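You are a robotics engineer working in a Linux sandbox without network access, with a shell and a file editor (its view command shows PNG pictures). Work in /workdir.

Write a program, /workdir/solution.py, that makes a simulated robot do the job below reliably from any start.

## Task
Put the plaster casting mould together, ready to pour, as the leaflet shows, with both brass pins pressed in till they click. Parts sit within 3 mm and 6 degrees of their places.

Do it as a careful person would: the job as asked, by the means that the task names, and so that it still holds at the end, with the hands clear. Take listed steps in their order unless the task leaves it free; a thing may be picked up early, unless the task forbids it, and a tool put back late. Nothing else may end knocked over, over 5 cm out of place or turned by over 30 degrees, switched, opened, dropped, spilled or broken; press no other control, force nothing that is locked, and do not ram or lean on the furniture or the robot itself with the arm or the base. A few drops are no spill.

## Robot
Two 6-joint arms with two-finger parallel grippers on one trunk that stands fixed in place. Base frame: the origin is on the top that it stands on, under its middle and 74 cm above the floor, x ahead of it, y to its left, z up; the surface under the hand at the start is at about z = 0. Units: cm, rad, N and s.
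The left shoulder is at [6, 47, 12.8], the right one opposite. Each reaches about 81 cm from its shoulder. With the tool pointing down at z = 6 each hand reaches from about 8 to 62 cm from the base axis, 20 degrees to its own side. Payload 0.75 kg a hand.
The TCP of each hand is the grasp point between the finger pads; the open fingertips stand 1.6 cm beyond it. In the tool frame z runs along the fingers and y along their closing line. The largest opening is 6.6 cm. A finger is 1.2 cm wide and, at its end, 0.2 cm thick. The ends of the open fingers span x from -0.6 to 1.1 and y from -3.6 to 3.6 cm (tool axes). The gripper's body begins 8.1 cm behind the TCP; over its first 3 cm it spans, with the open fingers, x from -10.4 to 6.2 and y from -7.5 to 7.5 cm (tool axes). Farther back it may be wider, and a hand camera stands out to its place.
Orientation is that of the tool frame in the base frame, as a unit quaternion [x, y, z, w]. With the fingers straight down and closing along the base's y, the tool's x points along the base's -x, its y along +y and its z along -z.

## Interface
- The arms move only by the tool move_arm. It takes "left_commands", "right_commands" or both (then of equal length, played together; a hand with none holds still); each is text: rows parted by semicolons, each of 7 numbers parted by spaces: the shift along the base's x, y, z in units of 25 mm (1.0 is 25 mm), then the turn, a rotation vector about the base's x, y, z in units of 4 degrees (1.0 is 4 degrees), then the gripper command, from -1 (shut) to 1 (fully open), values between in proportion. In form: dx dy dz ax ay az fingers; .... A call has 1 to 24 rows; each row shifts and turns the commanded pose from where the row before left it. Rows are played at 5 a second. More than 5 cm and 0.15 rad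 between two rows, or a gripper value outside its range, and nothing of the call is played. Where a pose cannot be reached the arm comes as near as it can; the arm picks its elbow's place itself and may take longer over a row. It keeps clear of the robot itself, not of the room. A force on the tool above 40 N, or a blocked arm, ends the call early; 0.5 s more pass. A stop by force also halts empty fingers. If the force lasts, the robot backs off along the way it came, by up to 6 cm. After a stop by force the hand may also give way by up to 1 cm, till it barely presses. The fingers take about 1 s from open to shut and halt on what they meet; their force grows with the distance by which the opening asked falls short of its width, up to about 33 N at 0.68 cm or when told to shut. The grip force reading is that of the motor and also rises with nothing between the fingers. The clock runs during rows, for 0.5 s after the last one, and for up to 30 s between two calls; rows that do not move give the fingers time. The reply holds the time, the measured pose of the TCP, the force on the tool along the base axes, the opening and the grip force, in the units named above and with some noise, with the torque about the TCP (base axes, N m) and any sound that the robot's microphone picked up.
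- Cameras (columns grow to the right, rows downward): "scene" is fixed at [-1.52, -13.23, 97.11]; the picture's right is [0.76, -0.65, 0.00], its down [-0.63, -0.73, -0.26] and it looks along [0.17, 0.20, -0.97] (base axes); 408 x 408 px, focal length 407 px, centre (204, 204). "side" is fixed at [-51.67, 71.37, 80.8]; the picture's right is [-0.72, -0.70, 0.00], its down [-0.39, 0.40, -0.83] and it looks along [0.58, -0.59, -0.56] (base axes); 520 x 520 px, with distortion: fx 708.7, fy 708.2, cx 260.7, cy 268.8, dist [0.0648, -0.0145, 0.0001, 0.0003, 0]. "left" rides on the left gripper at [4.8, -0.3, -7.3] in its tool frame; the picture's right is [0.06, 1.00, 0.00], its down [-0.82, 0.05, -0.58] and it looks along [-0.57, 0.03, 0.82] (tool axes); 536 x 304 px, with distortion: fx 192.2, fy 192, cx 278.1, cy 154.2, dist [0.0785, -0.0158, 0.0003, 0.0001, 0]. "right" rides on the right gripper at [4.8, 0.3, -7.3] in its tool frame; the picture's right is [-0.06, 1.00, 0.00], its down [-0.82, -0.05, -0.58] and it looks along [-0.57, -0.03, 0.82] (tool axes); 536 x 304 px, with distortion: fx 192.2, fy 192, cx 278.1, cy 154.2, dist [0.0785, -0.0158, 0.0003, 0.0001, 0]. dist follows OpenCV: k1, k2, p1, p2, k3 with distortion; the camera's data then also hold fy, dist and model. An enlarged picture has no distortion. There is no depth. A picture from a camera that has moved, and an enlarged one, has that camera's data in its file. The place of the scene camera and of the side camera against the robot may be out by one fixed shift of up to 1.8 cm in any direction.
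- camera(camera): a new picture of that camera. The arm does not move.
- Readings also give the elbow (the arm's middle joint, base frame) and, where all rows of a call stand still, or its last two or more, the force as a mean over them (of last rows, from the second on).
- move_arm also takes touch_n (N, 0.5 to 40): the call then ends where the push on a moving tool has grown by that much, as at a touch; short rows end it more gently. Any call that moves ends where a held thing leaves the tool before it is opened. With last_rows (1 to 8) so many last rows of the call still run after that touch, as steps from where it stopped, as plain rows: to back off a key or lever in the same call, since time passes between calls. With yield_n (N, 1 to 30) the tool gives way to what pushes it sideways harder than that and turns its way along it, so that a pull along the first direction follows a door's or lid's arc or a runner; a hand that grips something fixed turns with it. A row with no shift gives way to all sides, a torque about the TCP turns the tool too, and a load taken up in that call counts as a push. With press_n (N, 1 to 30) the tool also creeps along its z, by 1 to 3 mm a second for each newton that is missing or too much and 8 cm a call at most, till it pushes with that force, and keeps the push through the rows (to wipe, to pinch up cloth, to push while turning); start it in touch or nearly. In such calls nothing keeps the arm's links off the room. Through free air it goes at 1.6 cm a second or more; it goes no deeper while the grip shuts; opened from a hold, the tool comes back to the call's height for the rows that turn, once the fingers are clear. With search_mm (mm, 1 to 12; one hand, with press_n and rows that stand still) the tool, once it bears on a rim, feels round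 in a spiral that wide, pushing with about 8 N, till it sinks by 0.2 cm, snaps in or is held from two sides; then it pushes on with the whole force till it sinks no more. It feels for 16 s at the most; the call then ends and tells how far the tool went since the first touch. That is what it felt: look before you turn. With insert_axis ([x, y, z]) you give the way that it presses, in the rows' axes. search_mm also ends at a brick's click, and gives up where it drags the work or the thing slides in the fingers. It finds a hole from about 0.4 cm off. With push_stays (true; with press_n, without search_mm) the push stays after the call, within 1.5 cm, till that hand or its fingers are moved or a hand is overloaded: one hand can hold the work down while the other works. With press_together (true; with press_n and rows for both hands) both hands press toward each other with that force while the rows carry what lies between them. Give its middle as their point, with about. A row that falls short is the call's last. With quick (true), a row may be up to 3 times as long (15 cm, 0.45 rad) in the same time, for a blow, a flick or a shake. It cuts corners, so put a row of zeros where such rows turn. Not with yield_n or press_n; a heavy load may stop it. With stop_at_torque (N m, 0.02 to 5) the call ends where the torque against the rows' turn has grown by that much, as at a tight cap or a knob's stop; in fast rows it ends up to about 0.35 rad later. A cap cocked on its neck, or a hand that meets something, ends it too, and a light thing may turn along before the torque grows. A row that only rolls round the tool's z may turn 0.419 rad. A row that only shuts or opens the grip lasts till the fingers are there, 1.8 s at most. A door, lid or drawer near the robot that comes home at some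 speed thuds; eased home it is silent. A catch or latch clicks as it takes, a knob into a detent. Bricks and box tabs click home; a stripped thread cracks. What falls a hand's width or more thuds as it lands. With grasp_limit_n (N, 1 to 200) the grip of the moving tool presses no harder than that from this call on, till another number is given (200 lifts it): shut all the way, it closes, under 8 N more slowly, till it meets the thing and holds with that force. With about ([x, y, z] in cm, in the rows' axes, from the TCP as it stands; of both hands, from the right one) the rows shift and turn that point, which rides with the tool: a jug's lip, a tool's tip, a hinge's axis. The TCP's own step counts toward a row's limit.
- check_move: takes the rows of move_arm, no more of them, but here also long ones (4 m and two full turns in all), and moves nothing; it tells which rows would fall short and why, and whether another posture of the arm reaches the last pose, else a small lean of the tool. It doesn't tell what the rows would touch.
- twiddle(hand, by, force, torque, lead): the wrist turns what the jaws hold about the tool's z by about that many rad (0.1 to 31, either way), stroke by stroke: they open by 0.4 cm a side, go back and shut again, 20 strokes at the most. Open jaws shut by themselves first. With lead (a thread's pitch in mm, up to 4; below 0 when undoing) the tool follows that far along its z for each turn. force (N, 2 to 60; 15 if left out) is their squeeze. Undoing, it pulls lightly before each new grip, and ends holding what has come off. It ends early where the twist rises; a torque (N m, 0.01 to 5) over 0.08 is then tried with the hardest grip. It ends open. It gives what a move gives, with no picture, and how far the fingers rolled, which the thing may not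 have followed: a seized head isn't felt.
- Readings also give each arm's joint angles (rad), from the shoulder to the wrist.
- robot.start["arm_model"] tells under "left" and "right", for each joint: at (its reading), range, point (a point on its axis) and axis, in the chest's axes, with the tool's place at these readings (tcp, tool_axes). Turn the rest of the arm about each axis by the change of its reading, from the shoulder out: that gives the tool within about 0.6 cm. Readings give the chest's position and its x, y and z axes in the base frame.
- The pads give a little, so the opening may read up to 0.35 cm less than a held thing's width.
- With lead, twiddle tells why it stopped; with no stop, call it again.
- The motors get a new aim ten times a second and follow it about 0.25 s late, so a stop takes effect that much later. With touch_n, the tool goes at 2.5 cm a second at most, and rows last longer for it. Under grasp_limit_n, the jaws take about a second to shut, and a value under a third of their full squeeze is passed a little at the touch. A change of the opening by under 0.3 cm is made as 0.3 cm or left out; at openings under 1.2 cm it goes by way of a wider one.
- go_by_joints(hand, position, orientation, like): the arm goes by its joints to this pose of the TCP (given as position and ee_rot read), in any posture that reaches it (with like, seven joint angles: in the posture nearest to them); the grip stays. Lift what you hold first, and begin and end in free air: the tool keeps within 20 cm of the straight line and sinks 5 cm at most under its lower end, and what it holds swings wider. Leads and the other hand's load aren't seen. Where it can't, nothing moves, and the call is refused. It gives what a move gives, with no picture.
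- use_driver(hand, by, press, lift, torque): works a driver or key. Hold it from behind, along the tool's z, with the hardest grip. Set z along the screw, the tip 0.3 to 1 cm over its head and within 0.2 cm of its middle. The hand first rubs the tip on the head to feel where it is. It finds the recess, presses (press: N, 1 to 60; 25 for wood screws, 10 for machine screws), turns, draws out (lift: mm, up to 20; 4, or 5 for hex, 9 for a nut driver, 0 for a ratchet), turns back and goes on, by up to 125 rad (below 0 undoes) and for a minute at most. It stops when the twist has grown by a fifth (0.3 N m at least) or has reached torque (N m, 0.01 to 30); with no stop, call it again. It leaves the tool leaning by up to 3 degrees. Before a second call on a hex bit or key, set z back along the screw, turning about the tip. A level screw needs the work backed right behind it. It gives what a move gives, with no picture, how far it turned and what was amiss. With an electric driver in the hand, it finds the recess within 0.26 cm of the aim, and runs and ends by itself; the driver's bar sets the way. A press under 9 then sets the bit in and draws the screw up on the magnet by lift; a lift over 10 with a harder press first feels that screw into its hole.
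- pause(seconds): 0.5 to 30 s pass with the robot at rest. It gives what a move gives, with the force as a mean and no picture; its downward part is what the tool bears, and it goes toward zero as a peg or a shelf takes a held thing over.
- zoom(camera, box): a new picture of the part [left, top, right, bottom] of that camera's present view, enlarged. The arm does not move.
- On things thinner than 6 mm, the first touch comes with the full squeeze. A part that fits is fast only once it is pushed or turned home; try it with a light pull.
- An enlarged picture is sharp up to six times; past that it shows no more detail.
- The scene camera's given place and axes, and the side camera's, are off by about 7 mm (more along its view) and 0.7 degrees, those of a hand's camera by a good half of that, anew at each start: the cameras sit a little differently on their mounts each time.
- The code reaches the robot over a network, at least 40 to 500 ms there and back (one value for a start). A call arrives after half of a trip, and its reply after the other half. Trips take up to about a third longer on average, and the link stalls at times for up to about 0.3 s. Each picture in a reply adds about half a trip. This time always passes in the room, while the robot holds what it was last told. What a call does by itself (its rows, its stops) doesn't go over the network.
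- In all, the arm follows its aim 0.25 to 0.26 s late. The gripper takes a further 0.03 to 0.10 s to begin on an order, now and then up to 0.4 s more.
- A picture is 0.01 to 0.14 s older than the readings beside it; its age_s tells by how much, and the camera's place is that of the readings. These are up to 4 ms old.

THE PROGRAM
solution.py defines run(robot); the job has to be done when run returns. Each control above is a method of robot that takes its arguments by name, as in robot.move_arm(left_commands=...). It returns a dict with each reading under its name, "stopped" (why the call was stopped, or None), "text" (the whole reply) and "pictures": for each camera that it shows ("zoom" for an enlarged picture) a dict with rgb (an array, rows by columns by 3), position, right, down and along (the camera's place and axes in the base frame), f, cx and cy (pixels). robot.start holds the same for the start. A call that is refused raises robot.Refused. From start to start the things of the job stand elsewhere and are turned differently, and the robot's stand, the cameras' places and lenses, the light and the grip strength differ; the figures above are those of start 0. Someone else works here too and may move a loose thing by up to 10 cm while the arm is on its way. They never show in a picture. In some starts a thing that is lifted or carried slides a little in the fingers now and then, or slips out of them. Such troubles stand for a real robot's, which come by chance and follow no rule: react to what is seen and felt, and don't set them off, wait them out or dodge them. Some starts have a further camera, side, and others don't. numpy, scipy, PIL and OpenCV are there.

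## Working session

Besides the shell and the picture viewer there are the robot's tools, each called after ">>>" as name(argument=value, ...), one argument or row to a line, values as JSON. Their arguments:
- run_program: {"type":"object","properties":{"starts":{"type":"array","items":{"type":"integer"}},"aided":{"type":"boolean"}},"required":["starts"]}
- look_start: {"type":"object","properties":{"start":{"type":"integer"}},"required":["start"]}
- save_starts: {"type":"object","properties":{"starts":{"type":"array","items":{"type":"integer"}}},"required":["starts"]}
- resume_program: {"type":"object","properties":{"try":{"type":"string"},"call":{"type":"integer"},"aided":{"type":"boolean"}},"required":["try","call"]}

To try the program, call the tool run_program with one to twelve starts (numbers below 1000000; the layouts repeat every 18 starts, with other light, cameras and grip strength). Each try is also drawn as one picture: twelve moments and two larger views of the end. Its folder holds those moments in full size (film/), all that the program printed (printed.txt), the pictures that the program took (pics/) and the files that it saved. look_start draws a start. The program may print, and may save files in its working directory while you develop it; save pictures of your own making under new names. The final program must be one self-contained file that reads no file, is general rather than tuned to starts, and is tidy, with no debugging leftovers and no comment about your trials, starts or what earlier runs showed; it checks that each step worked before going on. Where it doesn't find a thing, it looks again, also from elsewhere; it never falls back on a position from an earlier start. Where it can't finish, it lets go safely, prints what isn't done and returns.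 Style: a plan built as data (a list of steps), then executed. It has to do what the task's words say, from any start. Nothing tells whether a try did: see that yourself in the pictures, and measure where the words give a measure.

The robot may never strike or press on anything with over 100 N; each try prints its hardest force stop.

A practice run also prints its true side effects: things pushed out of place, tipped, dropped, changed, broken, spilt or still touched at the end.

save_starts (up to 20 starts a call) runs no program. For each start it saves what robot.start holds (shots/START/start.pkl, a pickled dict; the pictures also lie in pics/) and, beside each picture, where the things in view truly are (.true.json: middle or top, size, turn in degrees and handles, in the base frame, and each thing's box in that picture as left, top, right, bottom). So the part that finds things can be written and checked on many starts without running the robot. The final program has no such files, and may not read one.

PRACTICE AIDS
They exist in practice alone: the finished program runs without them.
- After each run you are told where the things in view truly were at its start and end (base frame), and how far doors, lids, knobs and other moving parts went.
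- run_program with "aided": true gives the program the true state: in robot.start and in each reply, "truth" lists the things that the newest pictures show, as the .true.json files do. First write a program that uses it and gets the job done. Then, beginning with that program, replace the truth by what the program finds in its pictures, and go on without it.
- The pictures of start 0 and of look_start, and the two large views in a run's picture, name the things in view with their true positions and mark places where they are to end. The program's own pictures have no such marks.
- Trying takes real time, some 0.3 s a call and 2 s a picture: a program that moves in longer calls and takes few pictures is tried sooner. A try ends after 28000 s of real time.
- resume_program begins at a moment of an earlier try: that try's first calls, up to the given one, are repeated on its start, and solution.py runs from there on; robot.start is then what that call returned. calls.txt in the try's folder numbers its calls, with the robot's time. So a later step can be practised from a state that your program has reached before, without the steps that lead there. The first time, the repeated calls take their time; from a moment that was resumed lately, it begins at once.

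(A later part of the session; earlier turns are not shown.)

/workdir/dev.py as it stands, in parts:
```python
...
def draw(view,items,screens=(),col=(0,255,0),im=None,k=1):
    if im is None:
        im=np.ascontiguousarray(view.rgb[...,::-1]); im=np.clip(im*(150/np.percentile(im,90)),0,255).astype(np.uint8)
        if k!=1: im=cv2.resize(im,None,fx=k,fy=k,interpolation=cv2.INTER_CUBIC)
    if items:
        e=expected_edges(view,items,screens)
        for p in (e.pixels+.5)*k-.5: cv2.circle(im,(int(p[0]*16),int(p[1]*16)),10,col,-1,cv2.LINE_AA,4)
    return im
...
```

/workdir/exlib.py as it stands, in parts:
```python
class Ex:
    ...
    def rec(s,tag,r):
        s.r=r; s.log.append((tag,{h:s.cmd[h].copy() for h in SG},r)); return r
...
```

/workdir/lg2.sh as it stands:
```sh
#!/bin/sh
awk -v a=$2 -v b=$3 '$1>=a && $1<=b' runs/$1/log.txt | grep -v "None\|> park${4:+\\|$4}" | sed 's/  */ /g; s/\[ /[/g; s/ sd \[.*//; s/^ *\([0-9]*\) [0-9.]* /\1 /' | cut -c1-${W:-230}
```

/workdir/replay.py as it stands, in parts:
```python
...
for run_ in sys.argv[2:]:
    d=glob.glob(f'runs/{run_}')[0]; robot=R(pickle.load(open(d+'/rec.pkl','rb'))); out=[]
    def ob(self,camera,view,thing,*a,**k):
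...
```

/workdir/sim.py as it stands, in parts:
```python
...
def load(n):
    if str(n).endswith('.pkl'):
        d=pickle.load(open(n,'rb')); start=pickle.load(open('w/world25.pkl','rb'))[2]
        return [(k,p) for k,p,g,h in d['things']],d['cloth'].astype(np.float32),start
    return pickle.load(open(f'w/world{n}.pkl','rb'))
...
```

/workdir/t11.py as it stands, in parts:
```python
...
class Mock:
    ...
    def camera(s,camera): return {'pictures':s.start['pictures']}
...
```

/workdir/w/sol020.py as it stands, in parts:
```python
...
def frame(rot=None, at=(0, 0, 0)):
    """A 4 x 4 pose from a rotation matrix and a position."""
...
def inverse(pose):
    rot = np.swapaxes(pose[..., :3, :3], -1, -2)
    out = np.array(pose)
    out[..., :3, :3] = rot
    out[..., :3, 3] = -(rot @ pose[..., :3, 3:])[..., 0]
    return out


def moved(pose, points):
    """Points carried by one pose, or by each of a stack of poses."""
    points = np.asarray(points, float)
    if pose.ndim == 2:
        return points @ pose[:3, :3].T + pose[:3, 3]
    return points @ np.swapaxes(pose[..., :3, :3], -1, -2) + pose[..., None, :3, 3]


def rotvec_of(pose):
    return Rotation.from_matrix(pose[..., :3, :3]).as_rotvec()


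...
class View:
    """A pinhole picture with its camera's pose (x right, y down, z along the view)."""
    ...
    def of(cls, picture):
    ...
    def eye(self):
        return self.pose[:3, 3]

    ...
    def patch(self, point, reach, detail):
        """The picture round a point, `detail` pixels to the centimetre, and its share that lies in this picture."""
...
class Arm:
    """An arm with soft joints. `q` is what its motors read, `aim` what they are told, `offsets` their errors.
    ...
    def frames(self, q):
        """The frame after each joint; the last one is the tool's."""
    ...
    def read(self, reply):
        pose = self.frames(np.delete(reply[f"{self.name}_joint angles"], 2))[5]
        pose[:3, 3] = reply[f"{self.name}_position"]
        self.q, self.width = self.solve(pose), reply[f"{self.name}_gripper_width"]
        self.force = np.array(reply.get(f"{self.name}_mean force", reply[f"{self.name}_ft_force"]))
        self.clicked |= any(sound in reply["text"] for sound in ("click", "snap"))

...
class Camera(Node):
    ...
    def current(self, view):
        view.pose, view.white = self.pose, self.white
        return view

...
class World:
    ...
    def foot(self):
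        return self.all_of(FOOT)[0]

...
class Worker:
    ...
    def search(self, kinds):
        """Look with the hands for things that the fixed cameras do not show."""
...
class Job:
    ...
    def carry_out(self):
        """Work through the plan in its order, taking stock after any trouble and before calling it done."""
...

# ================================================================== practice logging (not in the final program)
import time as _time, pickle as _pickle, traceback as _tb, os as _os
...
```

```bash
cd /workdir && cat > t28.py <<'EOF'
import glob,re,sys
import numpy as np
np.set_printoptions(precision=1,suppress=True,linewidth=200)
num=lambda s:np.array([float(x) for x in s.split()])
for kind in sys.argv[2:]:
  print('==',kind)
  for d in sorted(glob.glob(f'runs/{sys.argv[1]}*')):
    L=open(d+'/log.txt').read().split('\n')
    for i,l in enumerate(L):
        m=re.search(r'HELD (\w+) (\w+) true-believed \[(.*?)\] ray \[(.*?)\] closing \[(.*?)\] tilt (\S+) vs (\S+)',l)
        if m and m[1]==kind:
            e,ray,cl=num(m[3]),num(m[4]),num(m[5]); p=re.search(r'push (\S+) lim 5 -> (\S+)',L[i+1]); s=re.search(r'miss mm \[(.*?)\]',L[i-1])
            fw=np.cross(cl,[0,0,1]); fw*=np.sign(fw@ray) or 1
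            miss=num(s[1]) if s else np.zeros(3)
            print(d[-3:],l.split()[0],m[2][0],f"rayz{ray[2]:.1f} fw {e@fw:+.1f} cl {e@cl:+.1f} z {e[2]:+.1f} miss {miss@fw:+.1f} {miss@cl:+.1f} t{m[6]}/{m[7]}", (p[1]+'>'+p[2]) if p else '?', '' if not p or float(p[2])>0.75 else 'X')
EOF
python3 t28.py 020 pin
```

```text
== pin
109 82 l rayz0.1 fw +0.2 cl -0.1 z +0.0 miss -0.4 +0.2 t0/0.1 0.84>0.82 
109 185 r rayz-1.0 fw -0.1 cl +0.2 z +0.1 miss +0.2 -0.1 t180/0.3 1.21>1.13 
111 84 r rayz-0.1 fw -0.4 cl -2.0 z -0.4 miss +0.3 -0.0 t1/0.1 1.23>0.29 X
111 102 r rayz-0.1 fw -0.9 cl -2.1 z -1.0 miss -0.3 -0.4 t1/0.7 1.19>0.23 X
111 122 r rayz-0.1 fw -0.3 cl -2.2 z -0.3 miss +0.6 +0.1 t1/0.9 1.12>0.16 X
111 140 r rayz-0.2 fw -1.1 cl -2.1 z -0.5 miss -0.3 -0.5 t1/0.4 1.24>0.32 X
111 164 r rayz-0.2 fw -1.2 cl -2.2 z -0.1 miss -0.0 -0.3 t1/0.6 1.30>0.37 X
111 180 r rayz-0.2 fw -0.8 cl -2.1 z -0.7 miss +0.2 +0.1 t1/0.4 1.26>0.33 X
111 265 r rayz-0.1 fw -1.0 cl -2.7 z -0.7 miss -0.0 +0.4 t1/0.2 1.27>1.20 
111 377 r rayz0.0 fw -0.3 cl -1.9 z -0.8 miss +0.2 +0.3 t0/0.4 1.19>0.24 X
111 398 r rayz0.0 fw -0.5 cl -1.5 z -1.0 miss +0.3 -0.3 t0/0.2 1.31>1.32 
113 114 l rayz-0.2 fw +1.0 cl +0.9 z -0.1 miss -0.1 +0.1 t179/0.6 1.18>0.33 X
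113 134 l rayz-0.2 fw +0.5 cl +0.9 z +0.6 miss -0.5 -0.7 t179/0.6 0.92>0.89 
113 242 l rayz-0.9 fw +1.0 cl +0.0 z +0.5 miss +0.2 +0.2 t0/0.2 0.93>0.92 
114 105 l rayz-0.9 fw -1.1 cl +0.0 z -0.2 miss -1.2 -0.2 t0/0.6 0.59>0.01 X
114 119 l rayz-0.9 fw -1.7 cl -0.8 z +0.3 miss -0.1 +0.0 t2/0.7 0.94>0.41 X
114 145 l rayz-0.9 fw -1.0 cl -0.6 z -0.1 miss +0.1 -0.2 t2/0.6 0.87>0.30 X
114 167 l rayz-0.9 fw -1.3 cl -0.1 z -0.5 miss -0.1 +0.0 t2/0.5 0.92>0.38 X
114 189 l rayz-0.9 fw -1.1 cl -0.4 z -0.1 miss +0.4 +0.4 t2/0.4 1.09>1.29 
114 310 r rayz0.1 fw +0.2 cl +1.2 z -0.5 miss +0.1 +0.1 t180/0.5 1.23>1.11 
115 95 r rayz-1.0 fw -2.5 cl +0.7 z -0.5 miss +0.2 -0.3 t0/0.4 1.25>0.44 X
115 117 r rayz-1.0 fw -2.6 cl +0.4 z -1.0 miss +0.1 +0.1 t1/1.0 1.21>0.26 X
115 131 r rayz-1.0 fw -2.5 cl +0.4 z -0.7 miss +0.0 +0.3 t1/0.2 1.27>0.49 X
115 153 r rayz-1.0 fw -1.0 cl +1.1 z -0.6 miss -0.1 -0.3 t1/0.9 1.16>0.21 X
115 172 r rayz-1.0 fw -1.9 cl +0.8 z -0.8 miss +1.3 +0.1 t1/0.8 1.28>0.33 X
115 186 r rayz-0.9 fw -1.3 cl +1.3 z -0.2 miss +0.3 -0.3 t1/0.0 1.22>0.28 X
115 271 r rayz-1.0 fw -1.0 cl +1.2 z -1.0 miss +0.1 -1.2 t1/0.9 1.20>1.09 
115 354 r rayz0.1 fw -1.7 cl +0.8 z +0.9 miss -0.3 +0.0 t1/0.8 1.22>0.36 X
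115 382 r rayz0.1 fw -0.9 cl +1.1 z -0.0 miss -0.4 +0.5 t1/0.7 1.11>0.33 X
115 399 r rayz0.1 fw -1.5 cl +0.7 z +0.3 miss +0.4 +0.3 t1/0.3 1.27>1.20 
116 75 l rayz0.0 fw -0.8 cl -0.7 z -0.4 miss +0.3 -0.2 t1/0.2 0.98>0.92 
116 145 r rayz0.1 fw -1.0 cl -1.2 z -0.9 miss +0.3 +0.3 t180/0.3 0.85>0.92 
117 179 l rayz-0.9 fw -0.1 cl +1.6 z +0.1 miss -0.1 -0.0 t1/0.7 1.28>1.19 
117 301 r rayz-0.9 fw -0.4 cl +1.7 z -0.5 miss -0.2 -0.4 t0/0.1 1.26>0.78 
119 122 l rayz-0.9 fw +0.4 cl +0.3 z +0.3 miss -0.1 -0.1 t0/0.4 1.16>1.10 
119 256 r rayz-1.0 fw -1.4 cl -0.7 z -0.2 miss -0.3 +0.2 t179/0.7 1.23>1.17 
120 141 r rayz-0.1 fw -0.3 cl -3.4 z -0.7 miss +0.1 +0.3 t175/0.5 0.92>0.86 
121 76 r rayz-1.0 fw +1.0 cl +0.8 z +0.4 miss +0.1 -0.1 t1/0.4 1.26>1.18 
121 185 r rayz-1.0 fw -0.5 cl +1.1 z -0.8 miss -0.0 -0.1 t1/0.2 1.18>1.08 
123 77 r rayz0.0 fw -1.2 cl -0.3 z -1.2 miss +0.3 -0.1 t179/0.6 1.21>1.04 
123 241 r rayz-0.9 fw +1.2 cl +0.4 z +0.2 miss -0.6 +0.8 t180/0.6 1.17>0.30 X
123 257 r rayz-0.9 fw +1.0 cl +1.0 z +0.5 miss -0.4 +0.1 t180/0.5 1.24>0.39 X
123 277 r rayz-0.9 fw +0.7 cl +1.3 z -0.1 miss -0.2 -0.2 t179/0.5 1.31>0.48 X
123 293 r rayz-0.9 fw +0.7 cl +1.1 z +0.1 miss +0.2 -0.2 t180/0.5 1.18>0.86 
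124 98 l rayz0.0 fw -0.1 cl -1.5 z +0.9 miss +0.4 +0.2 t180/0.2 1.19>1.11 
124 285 r rayz-0.9 fw -0.3 cl +0.4 z +0.1 miss +2.0 -0.7 t0/0.7 1.11>1.02 
124 493 r rayz-0.9 fw -0.2 cl +0.7 z -0.4 miss +0.3 -0.3 t0/0.2 1.24>1.17 
```

```bash
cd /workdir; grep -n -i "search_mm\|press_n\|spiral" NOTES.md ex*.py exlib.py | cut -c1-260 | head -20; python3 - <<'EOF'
import pickle
r=pickle.load(open('runs/020_start111/rec.pkl','rb'))
for t in r[82][2]['truth'] if isinstance(r[82][2].get('truth'),list) else r[82][2]['truth']['things']: print(t)
for k in range(76,90): print(k,r[k][0],list(r[k][2]['pictures']), 'truth' in r[k][2] and len(r[k][2]['truth']))
EOF
```

```text
{'name': 'mould foot', 'centre': [15.0, -2.5, 2.6], 'size': [15.6, 13.2, 2.8], 'yaw': -90.0, 'tilt': 0, 'foot_top_z': [1.2, 4.0]}
{'name': 'mould half', 'centre': [10.1, -27.1, 6.3], 'size': [7.0, 12.3, 10.2], 'yaw': -30.0, 'tilt': 0, 'foot_top_z': [1.2, 11.4]}
{'name': 'seam clamp', 'centre': [30.0, 33.5, 2.0], 'size': [3.1, 1.8, 4.0], 'yaw': -68.0, 'tilt': 0, 'foot_top_z': [0.0, 4.0]}
{'name': 'mould half', 'centre': [14.8, 26.3, 6.3], 'size': [7.0, 12.3, 10.2], 'yaw': 145.0, 'tilt': 0, 'foot_top_z': [1.2, 11.4]}
{'name': 'seam clamp', 'centre': [28.2, 24.8, 3.2], 'size': [3.1, 1.8, 4.0], 'yaw': -82.0, 'tilt': 0, 'foot_top_z': [1.2, 5.2]}
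{'name': 'plaster collar', 'centre': [33.5, -3.5, 2.4], 'size': [5.4, 5.4, 3.2], 'yaw': 82.0, 'tilt': 19, 'foot_top_z': [-0.1, 4.9]}
{'name': 'slip funnel', 'centre': [29.0, -26.1, 3.6], 'size': [5.6, 5.3, 4.8], 'yaw': -161.0, 'tilt': 0, 'foot_top_z': [1.2, 6.0]}
{'name': 'locating pin', 'centre': [13.4, -12.7, 1.8], 'size': [1.2, 1.2, 4.0], 'yaw': 161.0, 'tilt': 90, 'foot_top_z': [1.0, 2.5]}
{'name': 'locating pin', 'centre': [15.1, 3.1, 6.3], 'size': [1.2, 1.2, 4.0], 'yaw': -29.0, 'tilt': 1, 'foot_top_z': [4.3, 8.3]}
{'name': 'mould ware board', 'centre': [19.0, -2.5, 1.9], 'size': [68.0, 26.0, 3.8], 'yaw': -90.0, 'tilt': 0, 'foot_top_z': [0.0, 3.8]}
{'name': 'mould leaflet', 'centre': [49.6, 2.7, 13.3], 'size': [42.0, 19.3, 26.5], 'yaw': -89.0, 'tilt': 0, 'foot_top_z': [0.0, 26.5]}
{'name': 'blue towel', 'centre': [37.7, 44.1, 1.9], 'corners': [[26.1, 51.4, 0.5], [27.3, 41.0, 1.1], [48.4, 37.6, 0.2], [44.5, 52.5, 1.2]], 'top_z': 5.9, 'own_corners': [[43.4, 52.3, 0.1], [48.4, 37.6, 0.2], [38.8, 36.6, 2.9], [26.3, 48.1, 0.1]], 'lies_open': 0.25}
76 move_arm [] 12
77 move_arm [] 12
78 camera ['right'] 12
79 move_arm [] 12
80 move_arm [] 12
81 move_arm [] 12
82 move_arm [] 12
83 move_arm [] 12
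84 move_arm [] 12
85 move_arm [] 12
86 move_arm [] 12
87 move_arm [] 12
88 move_arm [] 12
89 move_arm [] 12
```

```bash
cd /workdir && sh lg2.sh 020_start111 60 125
```

```text
62 push 1.35 lim 4 -> 1.16 -0,-1,-2.6|0,2,2 -0,-2,-4.5|0,1,2 -0,-3,-5.4|0,2,2 -0,-3,-6.7|-0,1,3 0,-4,-8.2|-0,2,2 -0,-4,-10.0|-0,2,2 -0,-5,-10.6|1,5,7 -0,-5,-10.6|0,3,7 -0,-5,-10.6|0,5,12 -0,-5,-10.4|-0,1,2
63 jaws 0.00 -> 1.05
65 o48 right pin True q0.87 seen1.00 d1 mm [0.1 -0.7 -0.1] deg [0.6 -0.1 -0.4]
65 > put right G([15.18 2.77 2.63])
65 > travel right P([16.1 2.5 9.8] z[-0.84 0.24 -0.48] x[0.47 -0.13 -0.88])
68 o49 right pin True q0.90 seen1.00 d0 mm [-0.1 0.1 -0.1] deg [-0.3 0.2 -0.3]
68 o50 right foot True q0.90 seen0.23 d2 mm [0.7 0.6 0.1] deg [0.1 0.2 -0.1]
69 o51 scene foot True q0.90 seen0.97 d2 mm [-0.7 -0.2 1.2] deg [0. -0. -0.]
69 o52 scene pin True q0.72 seen0.87 d1 mm [-0.1 -0.4 -0.1] deg [-0.2 -1. -0.1]
70 o53 side foot True q0.74 seen0.98 d4 mm [11.8 0.9 -20.8] deg [-0.3 -0.1 0.4]
70 o54 side pin True q0.92 seen0.64 d1 mm [-0. -0.6 0.6] deg [0.1 0.2 -0.5]
74 settle 4 calls miss mm [0.3 0.1 -0.2] 0.4deg
75 o55 right pin True q0.88 seen1.00 d0 mm [-0. 0.1 -0.1] deg [-0.1 0.1 -0.3]
75 o56 right foot True q0.87 seen0.34 d1 mm [0.2 0.1 -0. ] deg [0. 0.1 0. ]
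77 settle 2 calls miss mm [0.7 0. 0.2] 0.5deg
78 o57 right pin True q0.86 seen1.00 d0 mm [-0.1 0.1 0. ] deg [-0. 0.1 -0.3]
78 o58 right foot True q0.85 seen0.44 d0 mm [-0. 0.2 0.1] deg [-0. 0.1 0.1]
84 settle 6 calls miss mm [-0.3 0.1 -0.2] 0.3deg
84 HELD pin right true-believed [0.9 1.8 -0.4] ray [-0.94 0.31 -0.15] closing [-0.24 -0.97 -0.01] tilt 1 vs 0.1 axis [0. 0. 1.]
88 push 1.23 lim 5 -> 0.29 0,-1,-2.8|-1,-3,4 0,-1,-2.8|-1,-6,6 0,-0,-2.9|-1,-5,10 0,-0,-2.7|-2,-3,0
90 settle 1 calls miss mm [-0.2 -0.3 -0. ] 0.3deg
91 o59 right pin True q0.88 seen1.00 d0 mm [0. 0.1 -0. ] deg [-0.1 -0. 0.2]
91 o60 right foot True q0.88 seen0.34 d0 mm [0. -0.1 0. ] deg [-0. 0.1 0. ]
93 settle 2 calls miss mm [0.2 0.2 -0.4] 0.7deg
94 o61 right pin True q0.88 seen1.00 d0 mm [-0.1 0.1 -0. ] deg [0. 0.2 0.3]
94 o62 right foot True q0.84 seen0.44 d1 mm [0. 0.2 0. ] deg [0. 0. 0.1]
102 settle 8 calls miss mm [0.4 0.3 -0.6] 0.8deg
102 HELD pin right true-believed [1.4 1.8 -1. ] ray [-0.94 0.32 -0.15] closing [-0.25 -0.97 -0.02] tilt 1 vs 0.7 axis [-0.01 -0.01 1. ]
107 push 1.19 lim 5 -> 0.23 0,0,-1.5|1,1,1 0,0,-2.3|-0,-1,4 0,0,-2.3|2,1,5 0,1,-2.3|2,1,8 0,0,-2.2|-2,-2,-0
109 settle 1 calls miss mm [0. -0.1 -0.1] 0.3deg
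110 o63 right pin True q0.90 seen1.00 d0 mm [0. 0.1 -0.1] deg [-0.1 -0. 0.2]
110 o64 right foot True q0.88 seen0.34 d0 mm [0.1 0. -0. ] deg [0. 0. 0.]
113 settle 3 calls miss mm [-0.2 -0.3 0. ] 0.4deg
114 o65 right pin True q0.87 seen1.00 d0 mm [-0. 0.1 0. ] deg [0. 0.1 0.2]
114 o66 right foot True q0.83 seen0.44 d0 mm [0. 0.1 0.1] deg [-0. 0. 0.]
122 settle 8 calls miss mm [-0.6 0.1 -1.3] 1.2deg
122 HELD pin right true-believed [0.9 2. -0.3] ray [-0.93 0.34 -0.14] closing [-0.28 -0.96 -0.02] tilt 1 vs 0.9 axis [0.01 -0.01 1. ]
```

```bash
cd /workdir && cat sh.py; python3 sh.py 020_start111 49-58
```

```text
import sys,glob,cv2
from dev import sheet
d=glob.glob(f'/workdir/runs/{sys.argv[1]}*')[0]
ims=[]
for a in sys.argv[2:]:
    lo,hi=(a.split('-')+[a])[:2]
    for k in range(int(lo),int(hi)+1): ims+= [cv2.imread(f) for f in glob.glob(f'{d}/o{k:04d}_*')]
sheet(ims,'/workdir/w/m0.png',min(4,len(ims)),400)
```

View /workdir/w/m0.png

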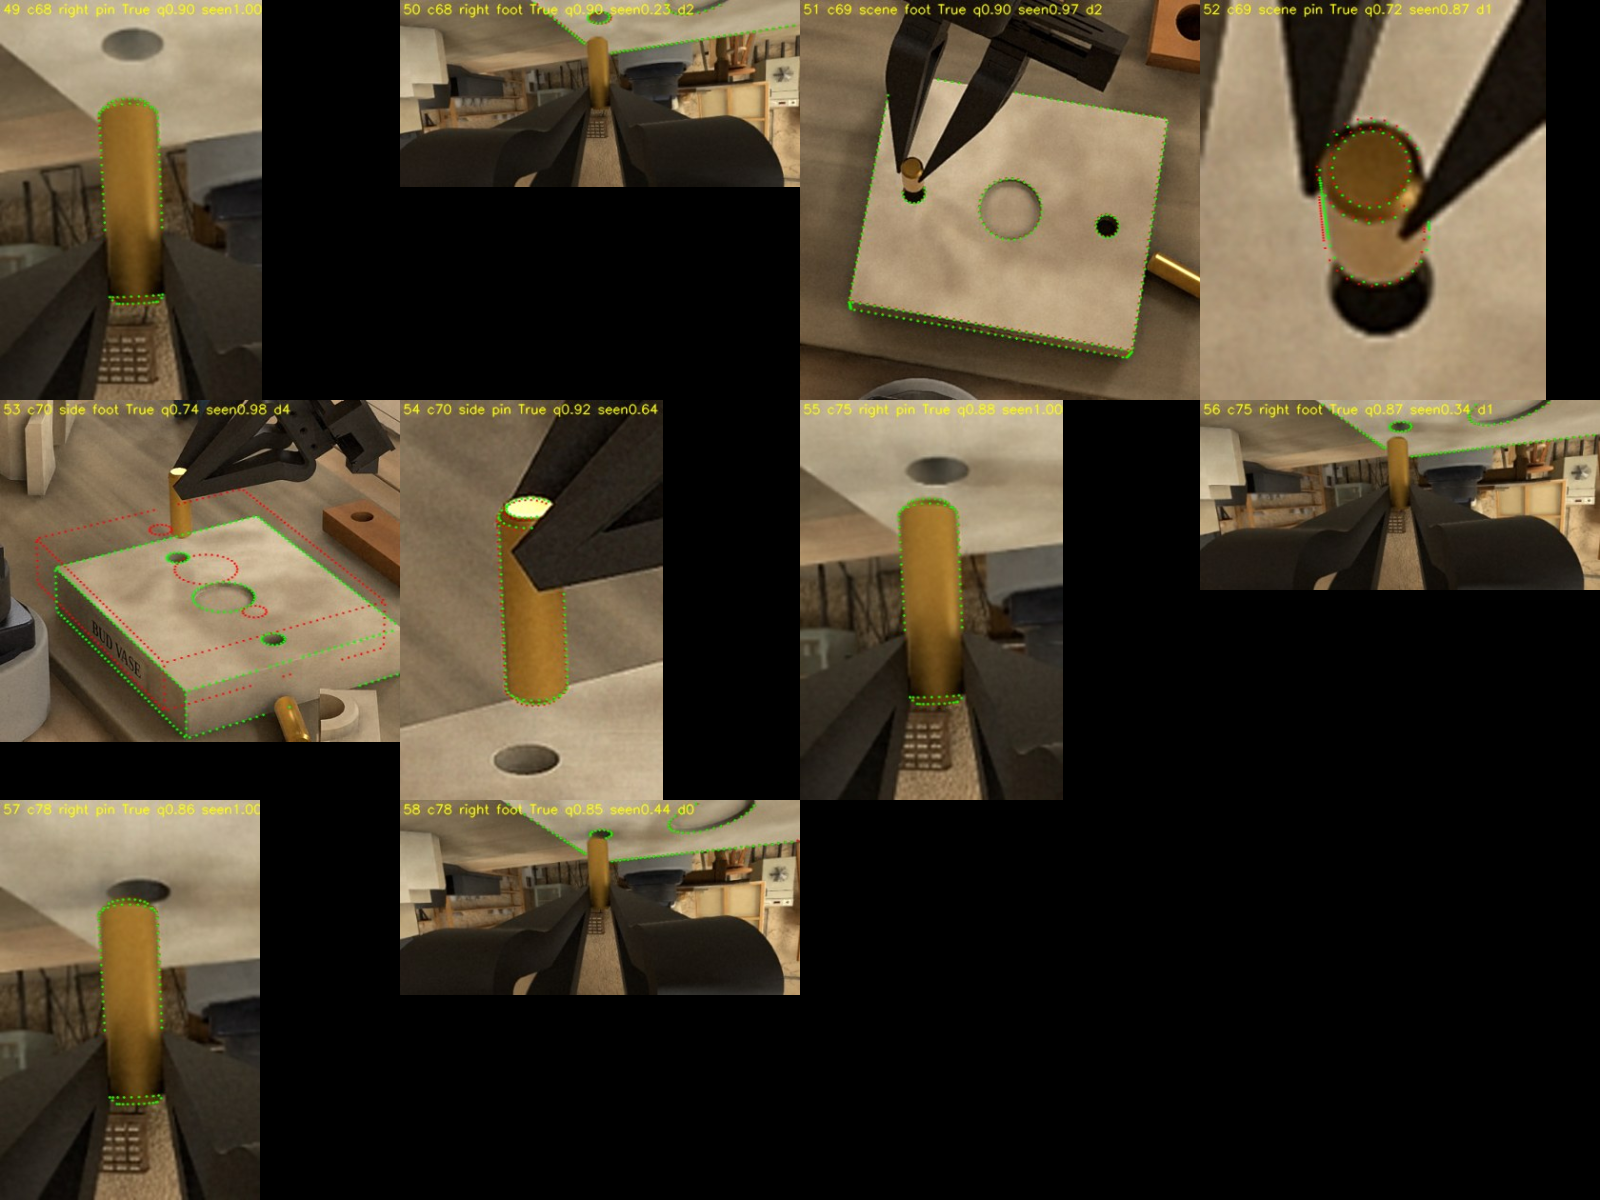

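```bash
cd /workdir && cat > t29.py <<'EOF'
"""Replay a try with the program that made it, up to call N; leaves `job`-level objects in S.  python3 t29.py sol run N"""
import sys,glob,pickle,os,cv2,numpy as np
def replay(sol,run_,N,patch=None):
    G={}
    src=open(sol).read().split("# ================================================================== practice logging")[0]
    exec(compile(src,'sol','exec'),G)
    class End(BaseException): pass
    class Refused(Exception): pass
    class R:
        def __init__(s,rec): s.rec,s.n,s.Refused=rec,0,Refused; s.start=s.get(0)
        def get(s,i):
            r=dict(s.rec[i][2]); r['pictures']={c:{**p,'rgb':cv2.imdecode(p['rgb'],1)} for c,p in r['pictures'].items()}; return r
        def __getattr__(s,name):
            def call(**k):
                s.n+=1
                if s.n>N or s.n>=len(s.rec) or s.rec[s.n][0]!=name: raise End()
                return s.get(s.n)
            return call
    robot=R(pickle.load(open(glob.glob(f'runs/{run_}')[0]+'/rec.pkl','rb')))
    G['robot']=robot
    job=G['job']=G['Job'](robot,G['PLAN'])
    if patch: patch(G)
    try: job.carry_out()
    except End: pass
    return G
EOF
cat > t30.py <<'EOF'
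from t29 import *
import dev
G=replay('w/sol020.py','020_start111',78); globals().update(G)
w=job.world; arm=w.arms[0]; v=arm.camera.current(View.of(robot.get(78)['pictures']['right']))
print(robot.n,v.size,v.f, arm.camera.local, arm.offsets)
pin=arm.held
im=dev.draw(v,[w.foot.item],k=3); im=dev.draw(v,[pin.item],col=(0,0,255),im=im,k=3)
cv2.imwrite('w/m0.png',im[:450])
print(moved(inverse(w.foot.pose),pin.middle))
EOF
time python3 t30.py
```

```text
79 [490 279] 192.2 [[-0.06 -0.82 -0.57  4.58]
 [ 1.   -0.05 -0.03  0.69]
 [-0.   -0.57  0.82 -7.14]
 [ 0.    0.    0.    1.  ]] [ 0.01  0.   -0.   -0.04  0.01  0.04]
[ 5.6  -0.17  5.12]
real	0m24.178s
user	0m25.094s
sys	0m0.415s
```

View /workdir/w/m0.png

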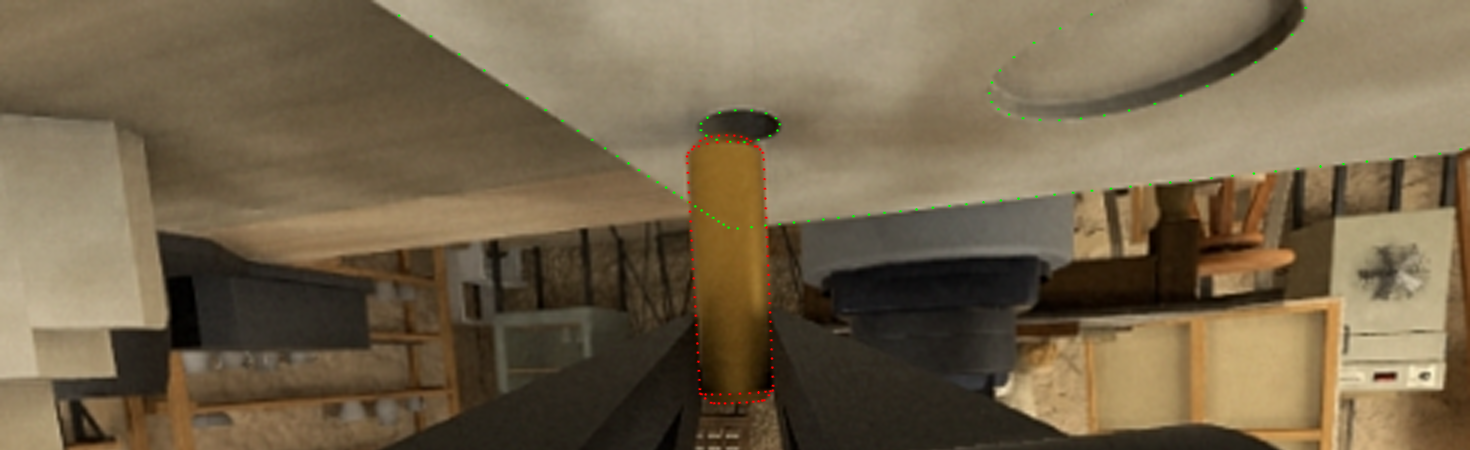

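```bash
cd /workdir && cat > t31.py <<'EOF'
from dev import *
import types
for run_ in sys.argv[1:]:
    rec=pickle.load(open(f'runs/{run_}/rec.pkl','rb')); st=dict(rec[0][2]); st['pictures']={c:{**p,'rgb':cv2.imdecode(p['rgb'],1)} for c,p in st['pictures'].items()}
    robot=types.SimpleNamespace(start=st); arms={n:Arm(robot,n) for n in('left','right')}
    P=lambda p:frame(Rotation.from_matrix(np.c_[p['right'],p['down'],p['along']]).as_matrix(),p['position'])
    mount={n:inverse(a.pose)@P(st['pictures'][n]) for n,a in arms.items()}; D={n:[] for n in arms}
    for k,(name,kw,r) in enumerate(rec[1:],1):
        if name=='move_arm':
            for a in arms.values(): a.read(r)
        if name=='camera' and kw['camera'] in arms:
            a=arms[kw['camera']]; t=P(r['pictures'][a.name])@inverse(mount[a.name]); d=inverse(a.pose)@t
            D[a.name].append(np.r_[k,d[:3,3]*10,rotvec_of(d)*1000])
    for n,d in D.items():
        d=np.array(d); print(run_,n,len(d),'mean',d[:,1:].mean(0),'sd',d[:,1:].std(0))
        if len(sys.argv)==2: print(d[:25])
EOF
python3 t31.py 020_start111; python3 t31.py 020_start115 020_start114 020_start109
```

```text
020_start111 left 27 mean [ 0.57 -0.59 -0.25  0.01 -0.39 -2.26] sd [0.58 0.88 0.23 0.81 0.71 0.98]
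[[ 17.     1.69  -1.26  -0.57  -0.96  -1.59  -1.96]
 [ 21.     0.47   0.42  -0.2   -0.5   -0.07  -2.88]
 [ 24.    -0.09  -0.56  -0.81  -0.52  -1.    -2.96]
 [ 28.     0.74  -1.9   -0.39   0.36  -0.2   -1.99]
 [286.     1.68  -0.3   -0.03  -0.46   1.65  -2.01]
 [300.     1.63  -0.12  -0.26   1.1    0.03  -2.76]
 [442.    -0.18  -0.37  -0.37  -0.48  -1.37  -3.63]
 [445.    -0.17  -0.24  -0.43   0.06  -0.95  -2.24]
 [453.    -0.04  -0.62  -0.58   0.02  -0.97  -1.23]
 [455.     0.49   0.05  -0.13  -1.94   0.96  -2.89]
 [461.     0.5   -0.19  -0.35   1.    -0.87  -2.12]
 [463.     0.47   0.27  -0.01  -0.91  -0.35  -2.51]
 [484.     0.42   0.19  -0.31  -0.32   0.88  -1.88]
 [545.    -0.18  -0.06   0.18  -0.78  -0.04  -3.22]
 [548.    -0.36  -0.32   0.25  -1.16  -0.99  -1.07]
 [562.    -0.25  -0.01  -0.01  -0.06  -0.14  -0.58]
 [566.     0.84  -1.81  -0.37   0.39  -0.17  -2.36]
 [572.     0.73  -2.16  -0.47   0.55  -0.3   -3.61]
 [582.     0.54  -2.02  -0.25   1.27  -0.46  -4.46]
 [601.     0.87   0.45  -0.12   0.55  -0.78  -2.02]
 [606.     1.19  -1.84  -0.02   1.01  -0.94  -1.98]
 [609.     0.99  -2.04  -0.07   1.1   -0.71  -1.25]
 [617.     1.31  -2.02  -0.21   0.77  -0.28   0.28]
 [620.     0.59  -0.02  -0.13   0.16   0.35  -1.56]
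 [625.     0.32  -0.    -0.44   0.36  -0.37  -2.26]]
020_start111 right 70 mean [ 0.71 -1.2  -0.28 -1.02 -0.74  0.48] sd [0.5  0.84 0.32 0.93 1.2  0.95]
[[ 33.     0.39  -1.9   -0.17  -0.65  -1.18   0.35]
 [ 36.     0.66  -2.32  -0.39   0.7   -1.25  -1.31]
 [ 40.     0.03  -0.33  -0.5   -0.35  -1.2   -1.02]
 [ 43.     0.11  -0.77   0.22  -0.79  -2.16   0.93]
 [ 47.    -0.42  -1.65  -0.67   0.36  -2.72  -0.46]
 [ 50.    -0.42  -1.7   -0.58  -0.45  -1.44   0.38]
 [ 65.    -0.58  -1.6   -0.87  -0.92  -2.05   0.29]
 [ 68.     1.1   -2.05  -0.43  -0.55  -3.04   2.61]
 [ 75.     1.21  -2.23  -0.58  -0.53  -1.02  -0.15]
 [ 78.     0.93  -2.31  -0.28  -2.12  -2.17   0.22]
 [ 91.     1.14  -1.89  -0.54  -1.6   -2.53   0.59]
 [ 94.     1.03  -2.46  -0.5   -1.77  -1.3    1.  ]
 [110.     1.15  -2.19  -0.81   0.94  -1.65   0.03]
 [114.     1.    -2.26  -0.71  -0.8   -0.61   0.8 ]
 [129.     0.66  -2.03  -0.45  -1.62  -1.55  -0.61]
 [132.     0.98  -2.05  -0.49  -1.1   -1.88   2.62]
 [148.     0.95  -2.48  -0.36  -0.48  -1.48  -0.05]
 [155.     0.84  -2.4   -0.68  -2.36  -1.48  -0.19]
 [171.     0.93  -2.39  -0.75  -0.02  -2.84  -0.19]
 [174.     1.19  -2.21  -0.7   -1.73  -1.02   0.69]
 [212.     0.11  -0.48  -0.52  -1.21   0.94   0.73]
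 [227.    -0.17  -0.36  -0.02  -1.74   0.09   0.37]
 [230.    -0.16  -0.56  -0.42  -1.99  -0.58  -1.72]
 [243.    -0.03  -0.26  -0.5   -2.07  -0.76  -1.12]
 [246.     1.26  -2.23  -0.75  -1.9   -0.81   1.06]]
020_start115 left 7 mean [-0.71  0.56  0.75 -0.54  0.85 -0.34] sd [0.58 1.19 0.29 0.68 0.4  0.99]
020_start115 right 78 mean [-1.1   0.88 -0.71  0.31  0.83  0.08] sd [0.75 0.63 0.39 0.82 0.79 1.11]
020_start114 left 28 mean [-0.5  -0.77 -0.33 -1.59  0.49 -0.03] sd [0.28 0.36 0.16 1.09 1.05 0.78]
020_start114 right 52 mean [-0.32 -0.51  0.3  -1.18 -1.65  0.24] sd [0.28 0.42 0.29 0.85 1.02 0.97]
020_start109 left 39 mean [-0.63 -0.4   0.15  1.55  1.34  1.07] sd [0.48 0.49 0.29 1.   0.94 1.12]
020_start109 right 70 mean [ 0.22 -0.98  0.34  1.46  1.8  -1.19] sd [0.37 0.42 0.2  0.82 1.07 0.94]
```

```bash
cd /workdir && cat > t32.py <<'EOF'
from dev import *
import types
for run_ in sys.argv[1:]:
    rec=pickle.load(open(f'runs/{run_}/rec.pkl','rb')); st=dict(rec[0][2]); st['pictures']={c:{**p,'rgb':cv2.imdecode(p['rgb'],1)} for c,p in st['pictures'].items()}
    robot=types.SimpleNamespace(start=st); arms={n:Arm(robot,n) for n in('left','right')}
    P=lambda p:frame(Rotation.from_matrix(np.c_[p['right'],p['down'],p['along']]).as_matrix(),p['position'])
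    D={n:[] for n in arms}; last=st
    for k,(name,kw,r) in enumerate(rec[1:],1):
        if name=='move_arm': last=r
        if name=='camera' and kw['camera'] in arms:
            n=kw['camera']; a=arms[n]; fk=a.frames(np.delete(last[f'{n}_joint angles'],2))[5]
            D[n].append((P(r['pictures'][n]),np.array(last[f'{n}_position']),fk,Rotation.from_quat(last[f'{n}_ee_rot']).as_matrix()))
    for n,d in D.items():
        C=np.array([x[0] for x in d]); p=np.array([x[1] for x in d]); F=np.array([x[2] for x in d]); Q=np.array([x[3] for x in d])
        print(run_,n,len(d))
        for lab,pp in (('reading',p),('fk',F[:,:3,3])):
            A=np.concatenate([np.tile(np.eye(3),(len(d),1,1)),C[:,:3,:3]],2).reshape(-1,6); y=(C[:,:3,3]-pp).ravel(); x=np.linalg.lstsq(A,y,rcond=None)[0]
            print('  ',lab,'bias mm',10*x[:3],'mount',x[3:],'res mm',10*(y-A@x).reshape(-1,3).std(0))
        print('   reading-fk',10*(p-F[:,:3,3]).mean(0),10*(p-F[:,:3,3]).std(0))
        for lab,R in (('fk',F[:,:3,:3]),('quat',Q)):
            rel=Rotation.from_matrix(np.swapaxes(R,1,2)@C[:,:3,:3]); e=(rel*rel.mean().inv()).as_rotvec(); print('   rot',lab,'sd mrad',1000*e.std(0))
EOF
python3 t32.py 020_start111 020_start115 020_start109; python3 - <<'EOF'
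import pickle
r=pickle.load(open('/workdir/runs/020_start111/rec.pkl','rb'))
print(r[77][2]['text'][:900]); print(r[78][2]['text'][:900]); print({k:v for k,v in r[78][2]['pictures']['right'].items() if k!='rgb'}); print(r[78][2].keys())
EOF
```

```text
020_start111 left 27
   reading bias mm [0.26 1.07 0.47] mount [-0.    0.29 -8.73] res mm [0.16 0.16 0.13]
   fk bias mm [0.39 1.06 0.2 ] mount [ 0.01  0.32 -8.77] res mm [0.21 0.23 0.34]
   reading-fk [0.23 0.01 0.22] [0.3  0.23 0.29]
   rot fk sd mrad [0.81 0.71 0.98]
   rot quat sd mrad [0.91 1.05 0.99]
020_start111 right 70
   reading bias mm [ 0.43  0.89 -0.43] mount [ 0.01  0.29 -8.73] res mm [0.16 0.16 0.18]
   fk bias mm [ 0.39  0.94 -0.51] mount [ 0.    0.32 -8.76] res mm [0.28 0.26 0.32]
   reading-fk [ 0.12 -0.05  0.21] [0.29 0.25 0.31]
   rot fk sd mrad [0.93 1.2  0.95]
   rot quat sd mrad [0.96 1.13 0.75]
020_start115 left 7
   reading bias mm [-0.74 -0.98  0.57] mount [-0.    0.24 -8.72] res mm [0.15 0.11 0.14]
   fk bias mm [-0.71 -0.96  0.48] mount [-0.01  0.28 -8.74] res mm [0.26 0.41 0.36]
   reading-fk [-0.11  0.32  0.18] [0.27 0.41 0.4 ]
   rot fk sd mrad [0.68 0.4  0.99]
   rot quat sd mrad [0.68 0.73 0.39]
020_start115 right 78
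   reading bias mm [-0.78 -0.66 -0.46] mount [ 0.    0.29 -8.73] res mm [0.19 0.15 0.21]
   fk bias mm [-0.82 -0.71 -0.36] mount [-0.    0.3  -8.73] res mm [0.31 0.32 0.41]
   reading-fk [-0.11 -0.11  0.17] [0.32 0.3  0.38]
   rot fk sd mrad [0.82 0.79 1.11]
   rot quat sd mrad [0.99 0.69 0.77]
020_start109 left 39
   reading bias mm [-0.61  0.3   0.25] mount [ 0.    0.29 -8.73] res mm [0.18 0.15 0.16]
   fk bias mm [-0.65  0.28  0.14] mount [-0.    0.32 -8.75] res mm [0.28 0.2  0.28]
   reading-fk [0.03 0.09 0.17] [0.31 0.21 0.26]
   rot fk sd mrad [1.   0.94 1.12]
   rot quat sd mrad [0.94 0.95 0.86]
020_start109 right 70
   reading bias mm [-0.45  0.45 -0.22] mount [-0.    0.28 -8.72] res mm [0.17 0.15 0.15]
   fk bias mm [-0.48  0.47 -0.14] mount [-0.01  0.31 -8.74] res mm [0.25 0.21 0.34]
   reading-fk [ 0.04 -0.05  0.31] [0.27 0.25 0.29]
   rot fk sd mrad [0.82 1.07 0.94]
   rot quat sd mrad [0.86 0.82 0.76]
time: 170.3
left_position: [36.15, 61.58, 34.07]
left_ee_rot: [0.0, 1.0, 0.002, 0.012]
left_ft_force: [-0.5, 0.2, -0.5]
left_mean force: [0.32, -0.38, -0.05]
left_torque: [-0.02, 0.04, -0.05]
left_gripper_width: 5.0
left_grip_force: 0.0
left_joint angles: [-0.454, -0.026, 0.0, 1.218, 0.007, 1.927, -0.452]
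left_elbow: [10.61, 49.29, 42.99]
right_position: [16.46, 3.14, 9.12]
right_ee_rot: [0.844, -0.097, -0.517, -0.101]
right_ft_force: [-1.2, -1.0, 1.8]
right_mean force: [-0.68, -1.72, 1.24]
right_torque: [-0.06, -0.09, -0.02]
right_gripper_width: 1.05
right_grip_force: 27.6
right_joint angles: [1.019, 0.768, 0.0, 1.223, 1.052, 1.585, -2.133]
right_elbow: [19.1, -25.59, 30.3]
right joints allow a turn about the tool's z of: [5.061, -0.873]
chest position: [0.01, 0.01, 12.79]
chest axes: [[1.0, 0.0, 0.0], [0.0, 1.0, 0.0], [0.0, 0.0, 1.0]]
taken
{'position': array([24.77,  0.71,  8.05]), 'right': array([-0.294 , -0.9556, -0.0178]), 'down': array([ 0.1387, -0.0611,  0.9885]), 'along': array([-0.9456,  0.2881,  0.1505]), 'f': 192.2, 'cx': 278.1, 'cy': 154.2, 'fy': 192.0, 'dist': array([ 0.0785, -0.0158,  0.0003,  0.0001,  0.    ]), 'model': 'radial', 'age_s': 0.032}
dict_keys(['stopped', 'text', 'taken', 'truth', 'pictures'])
```

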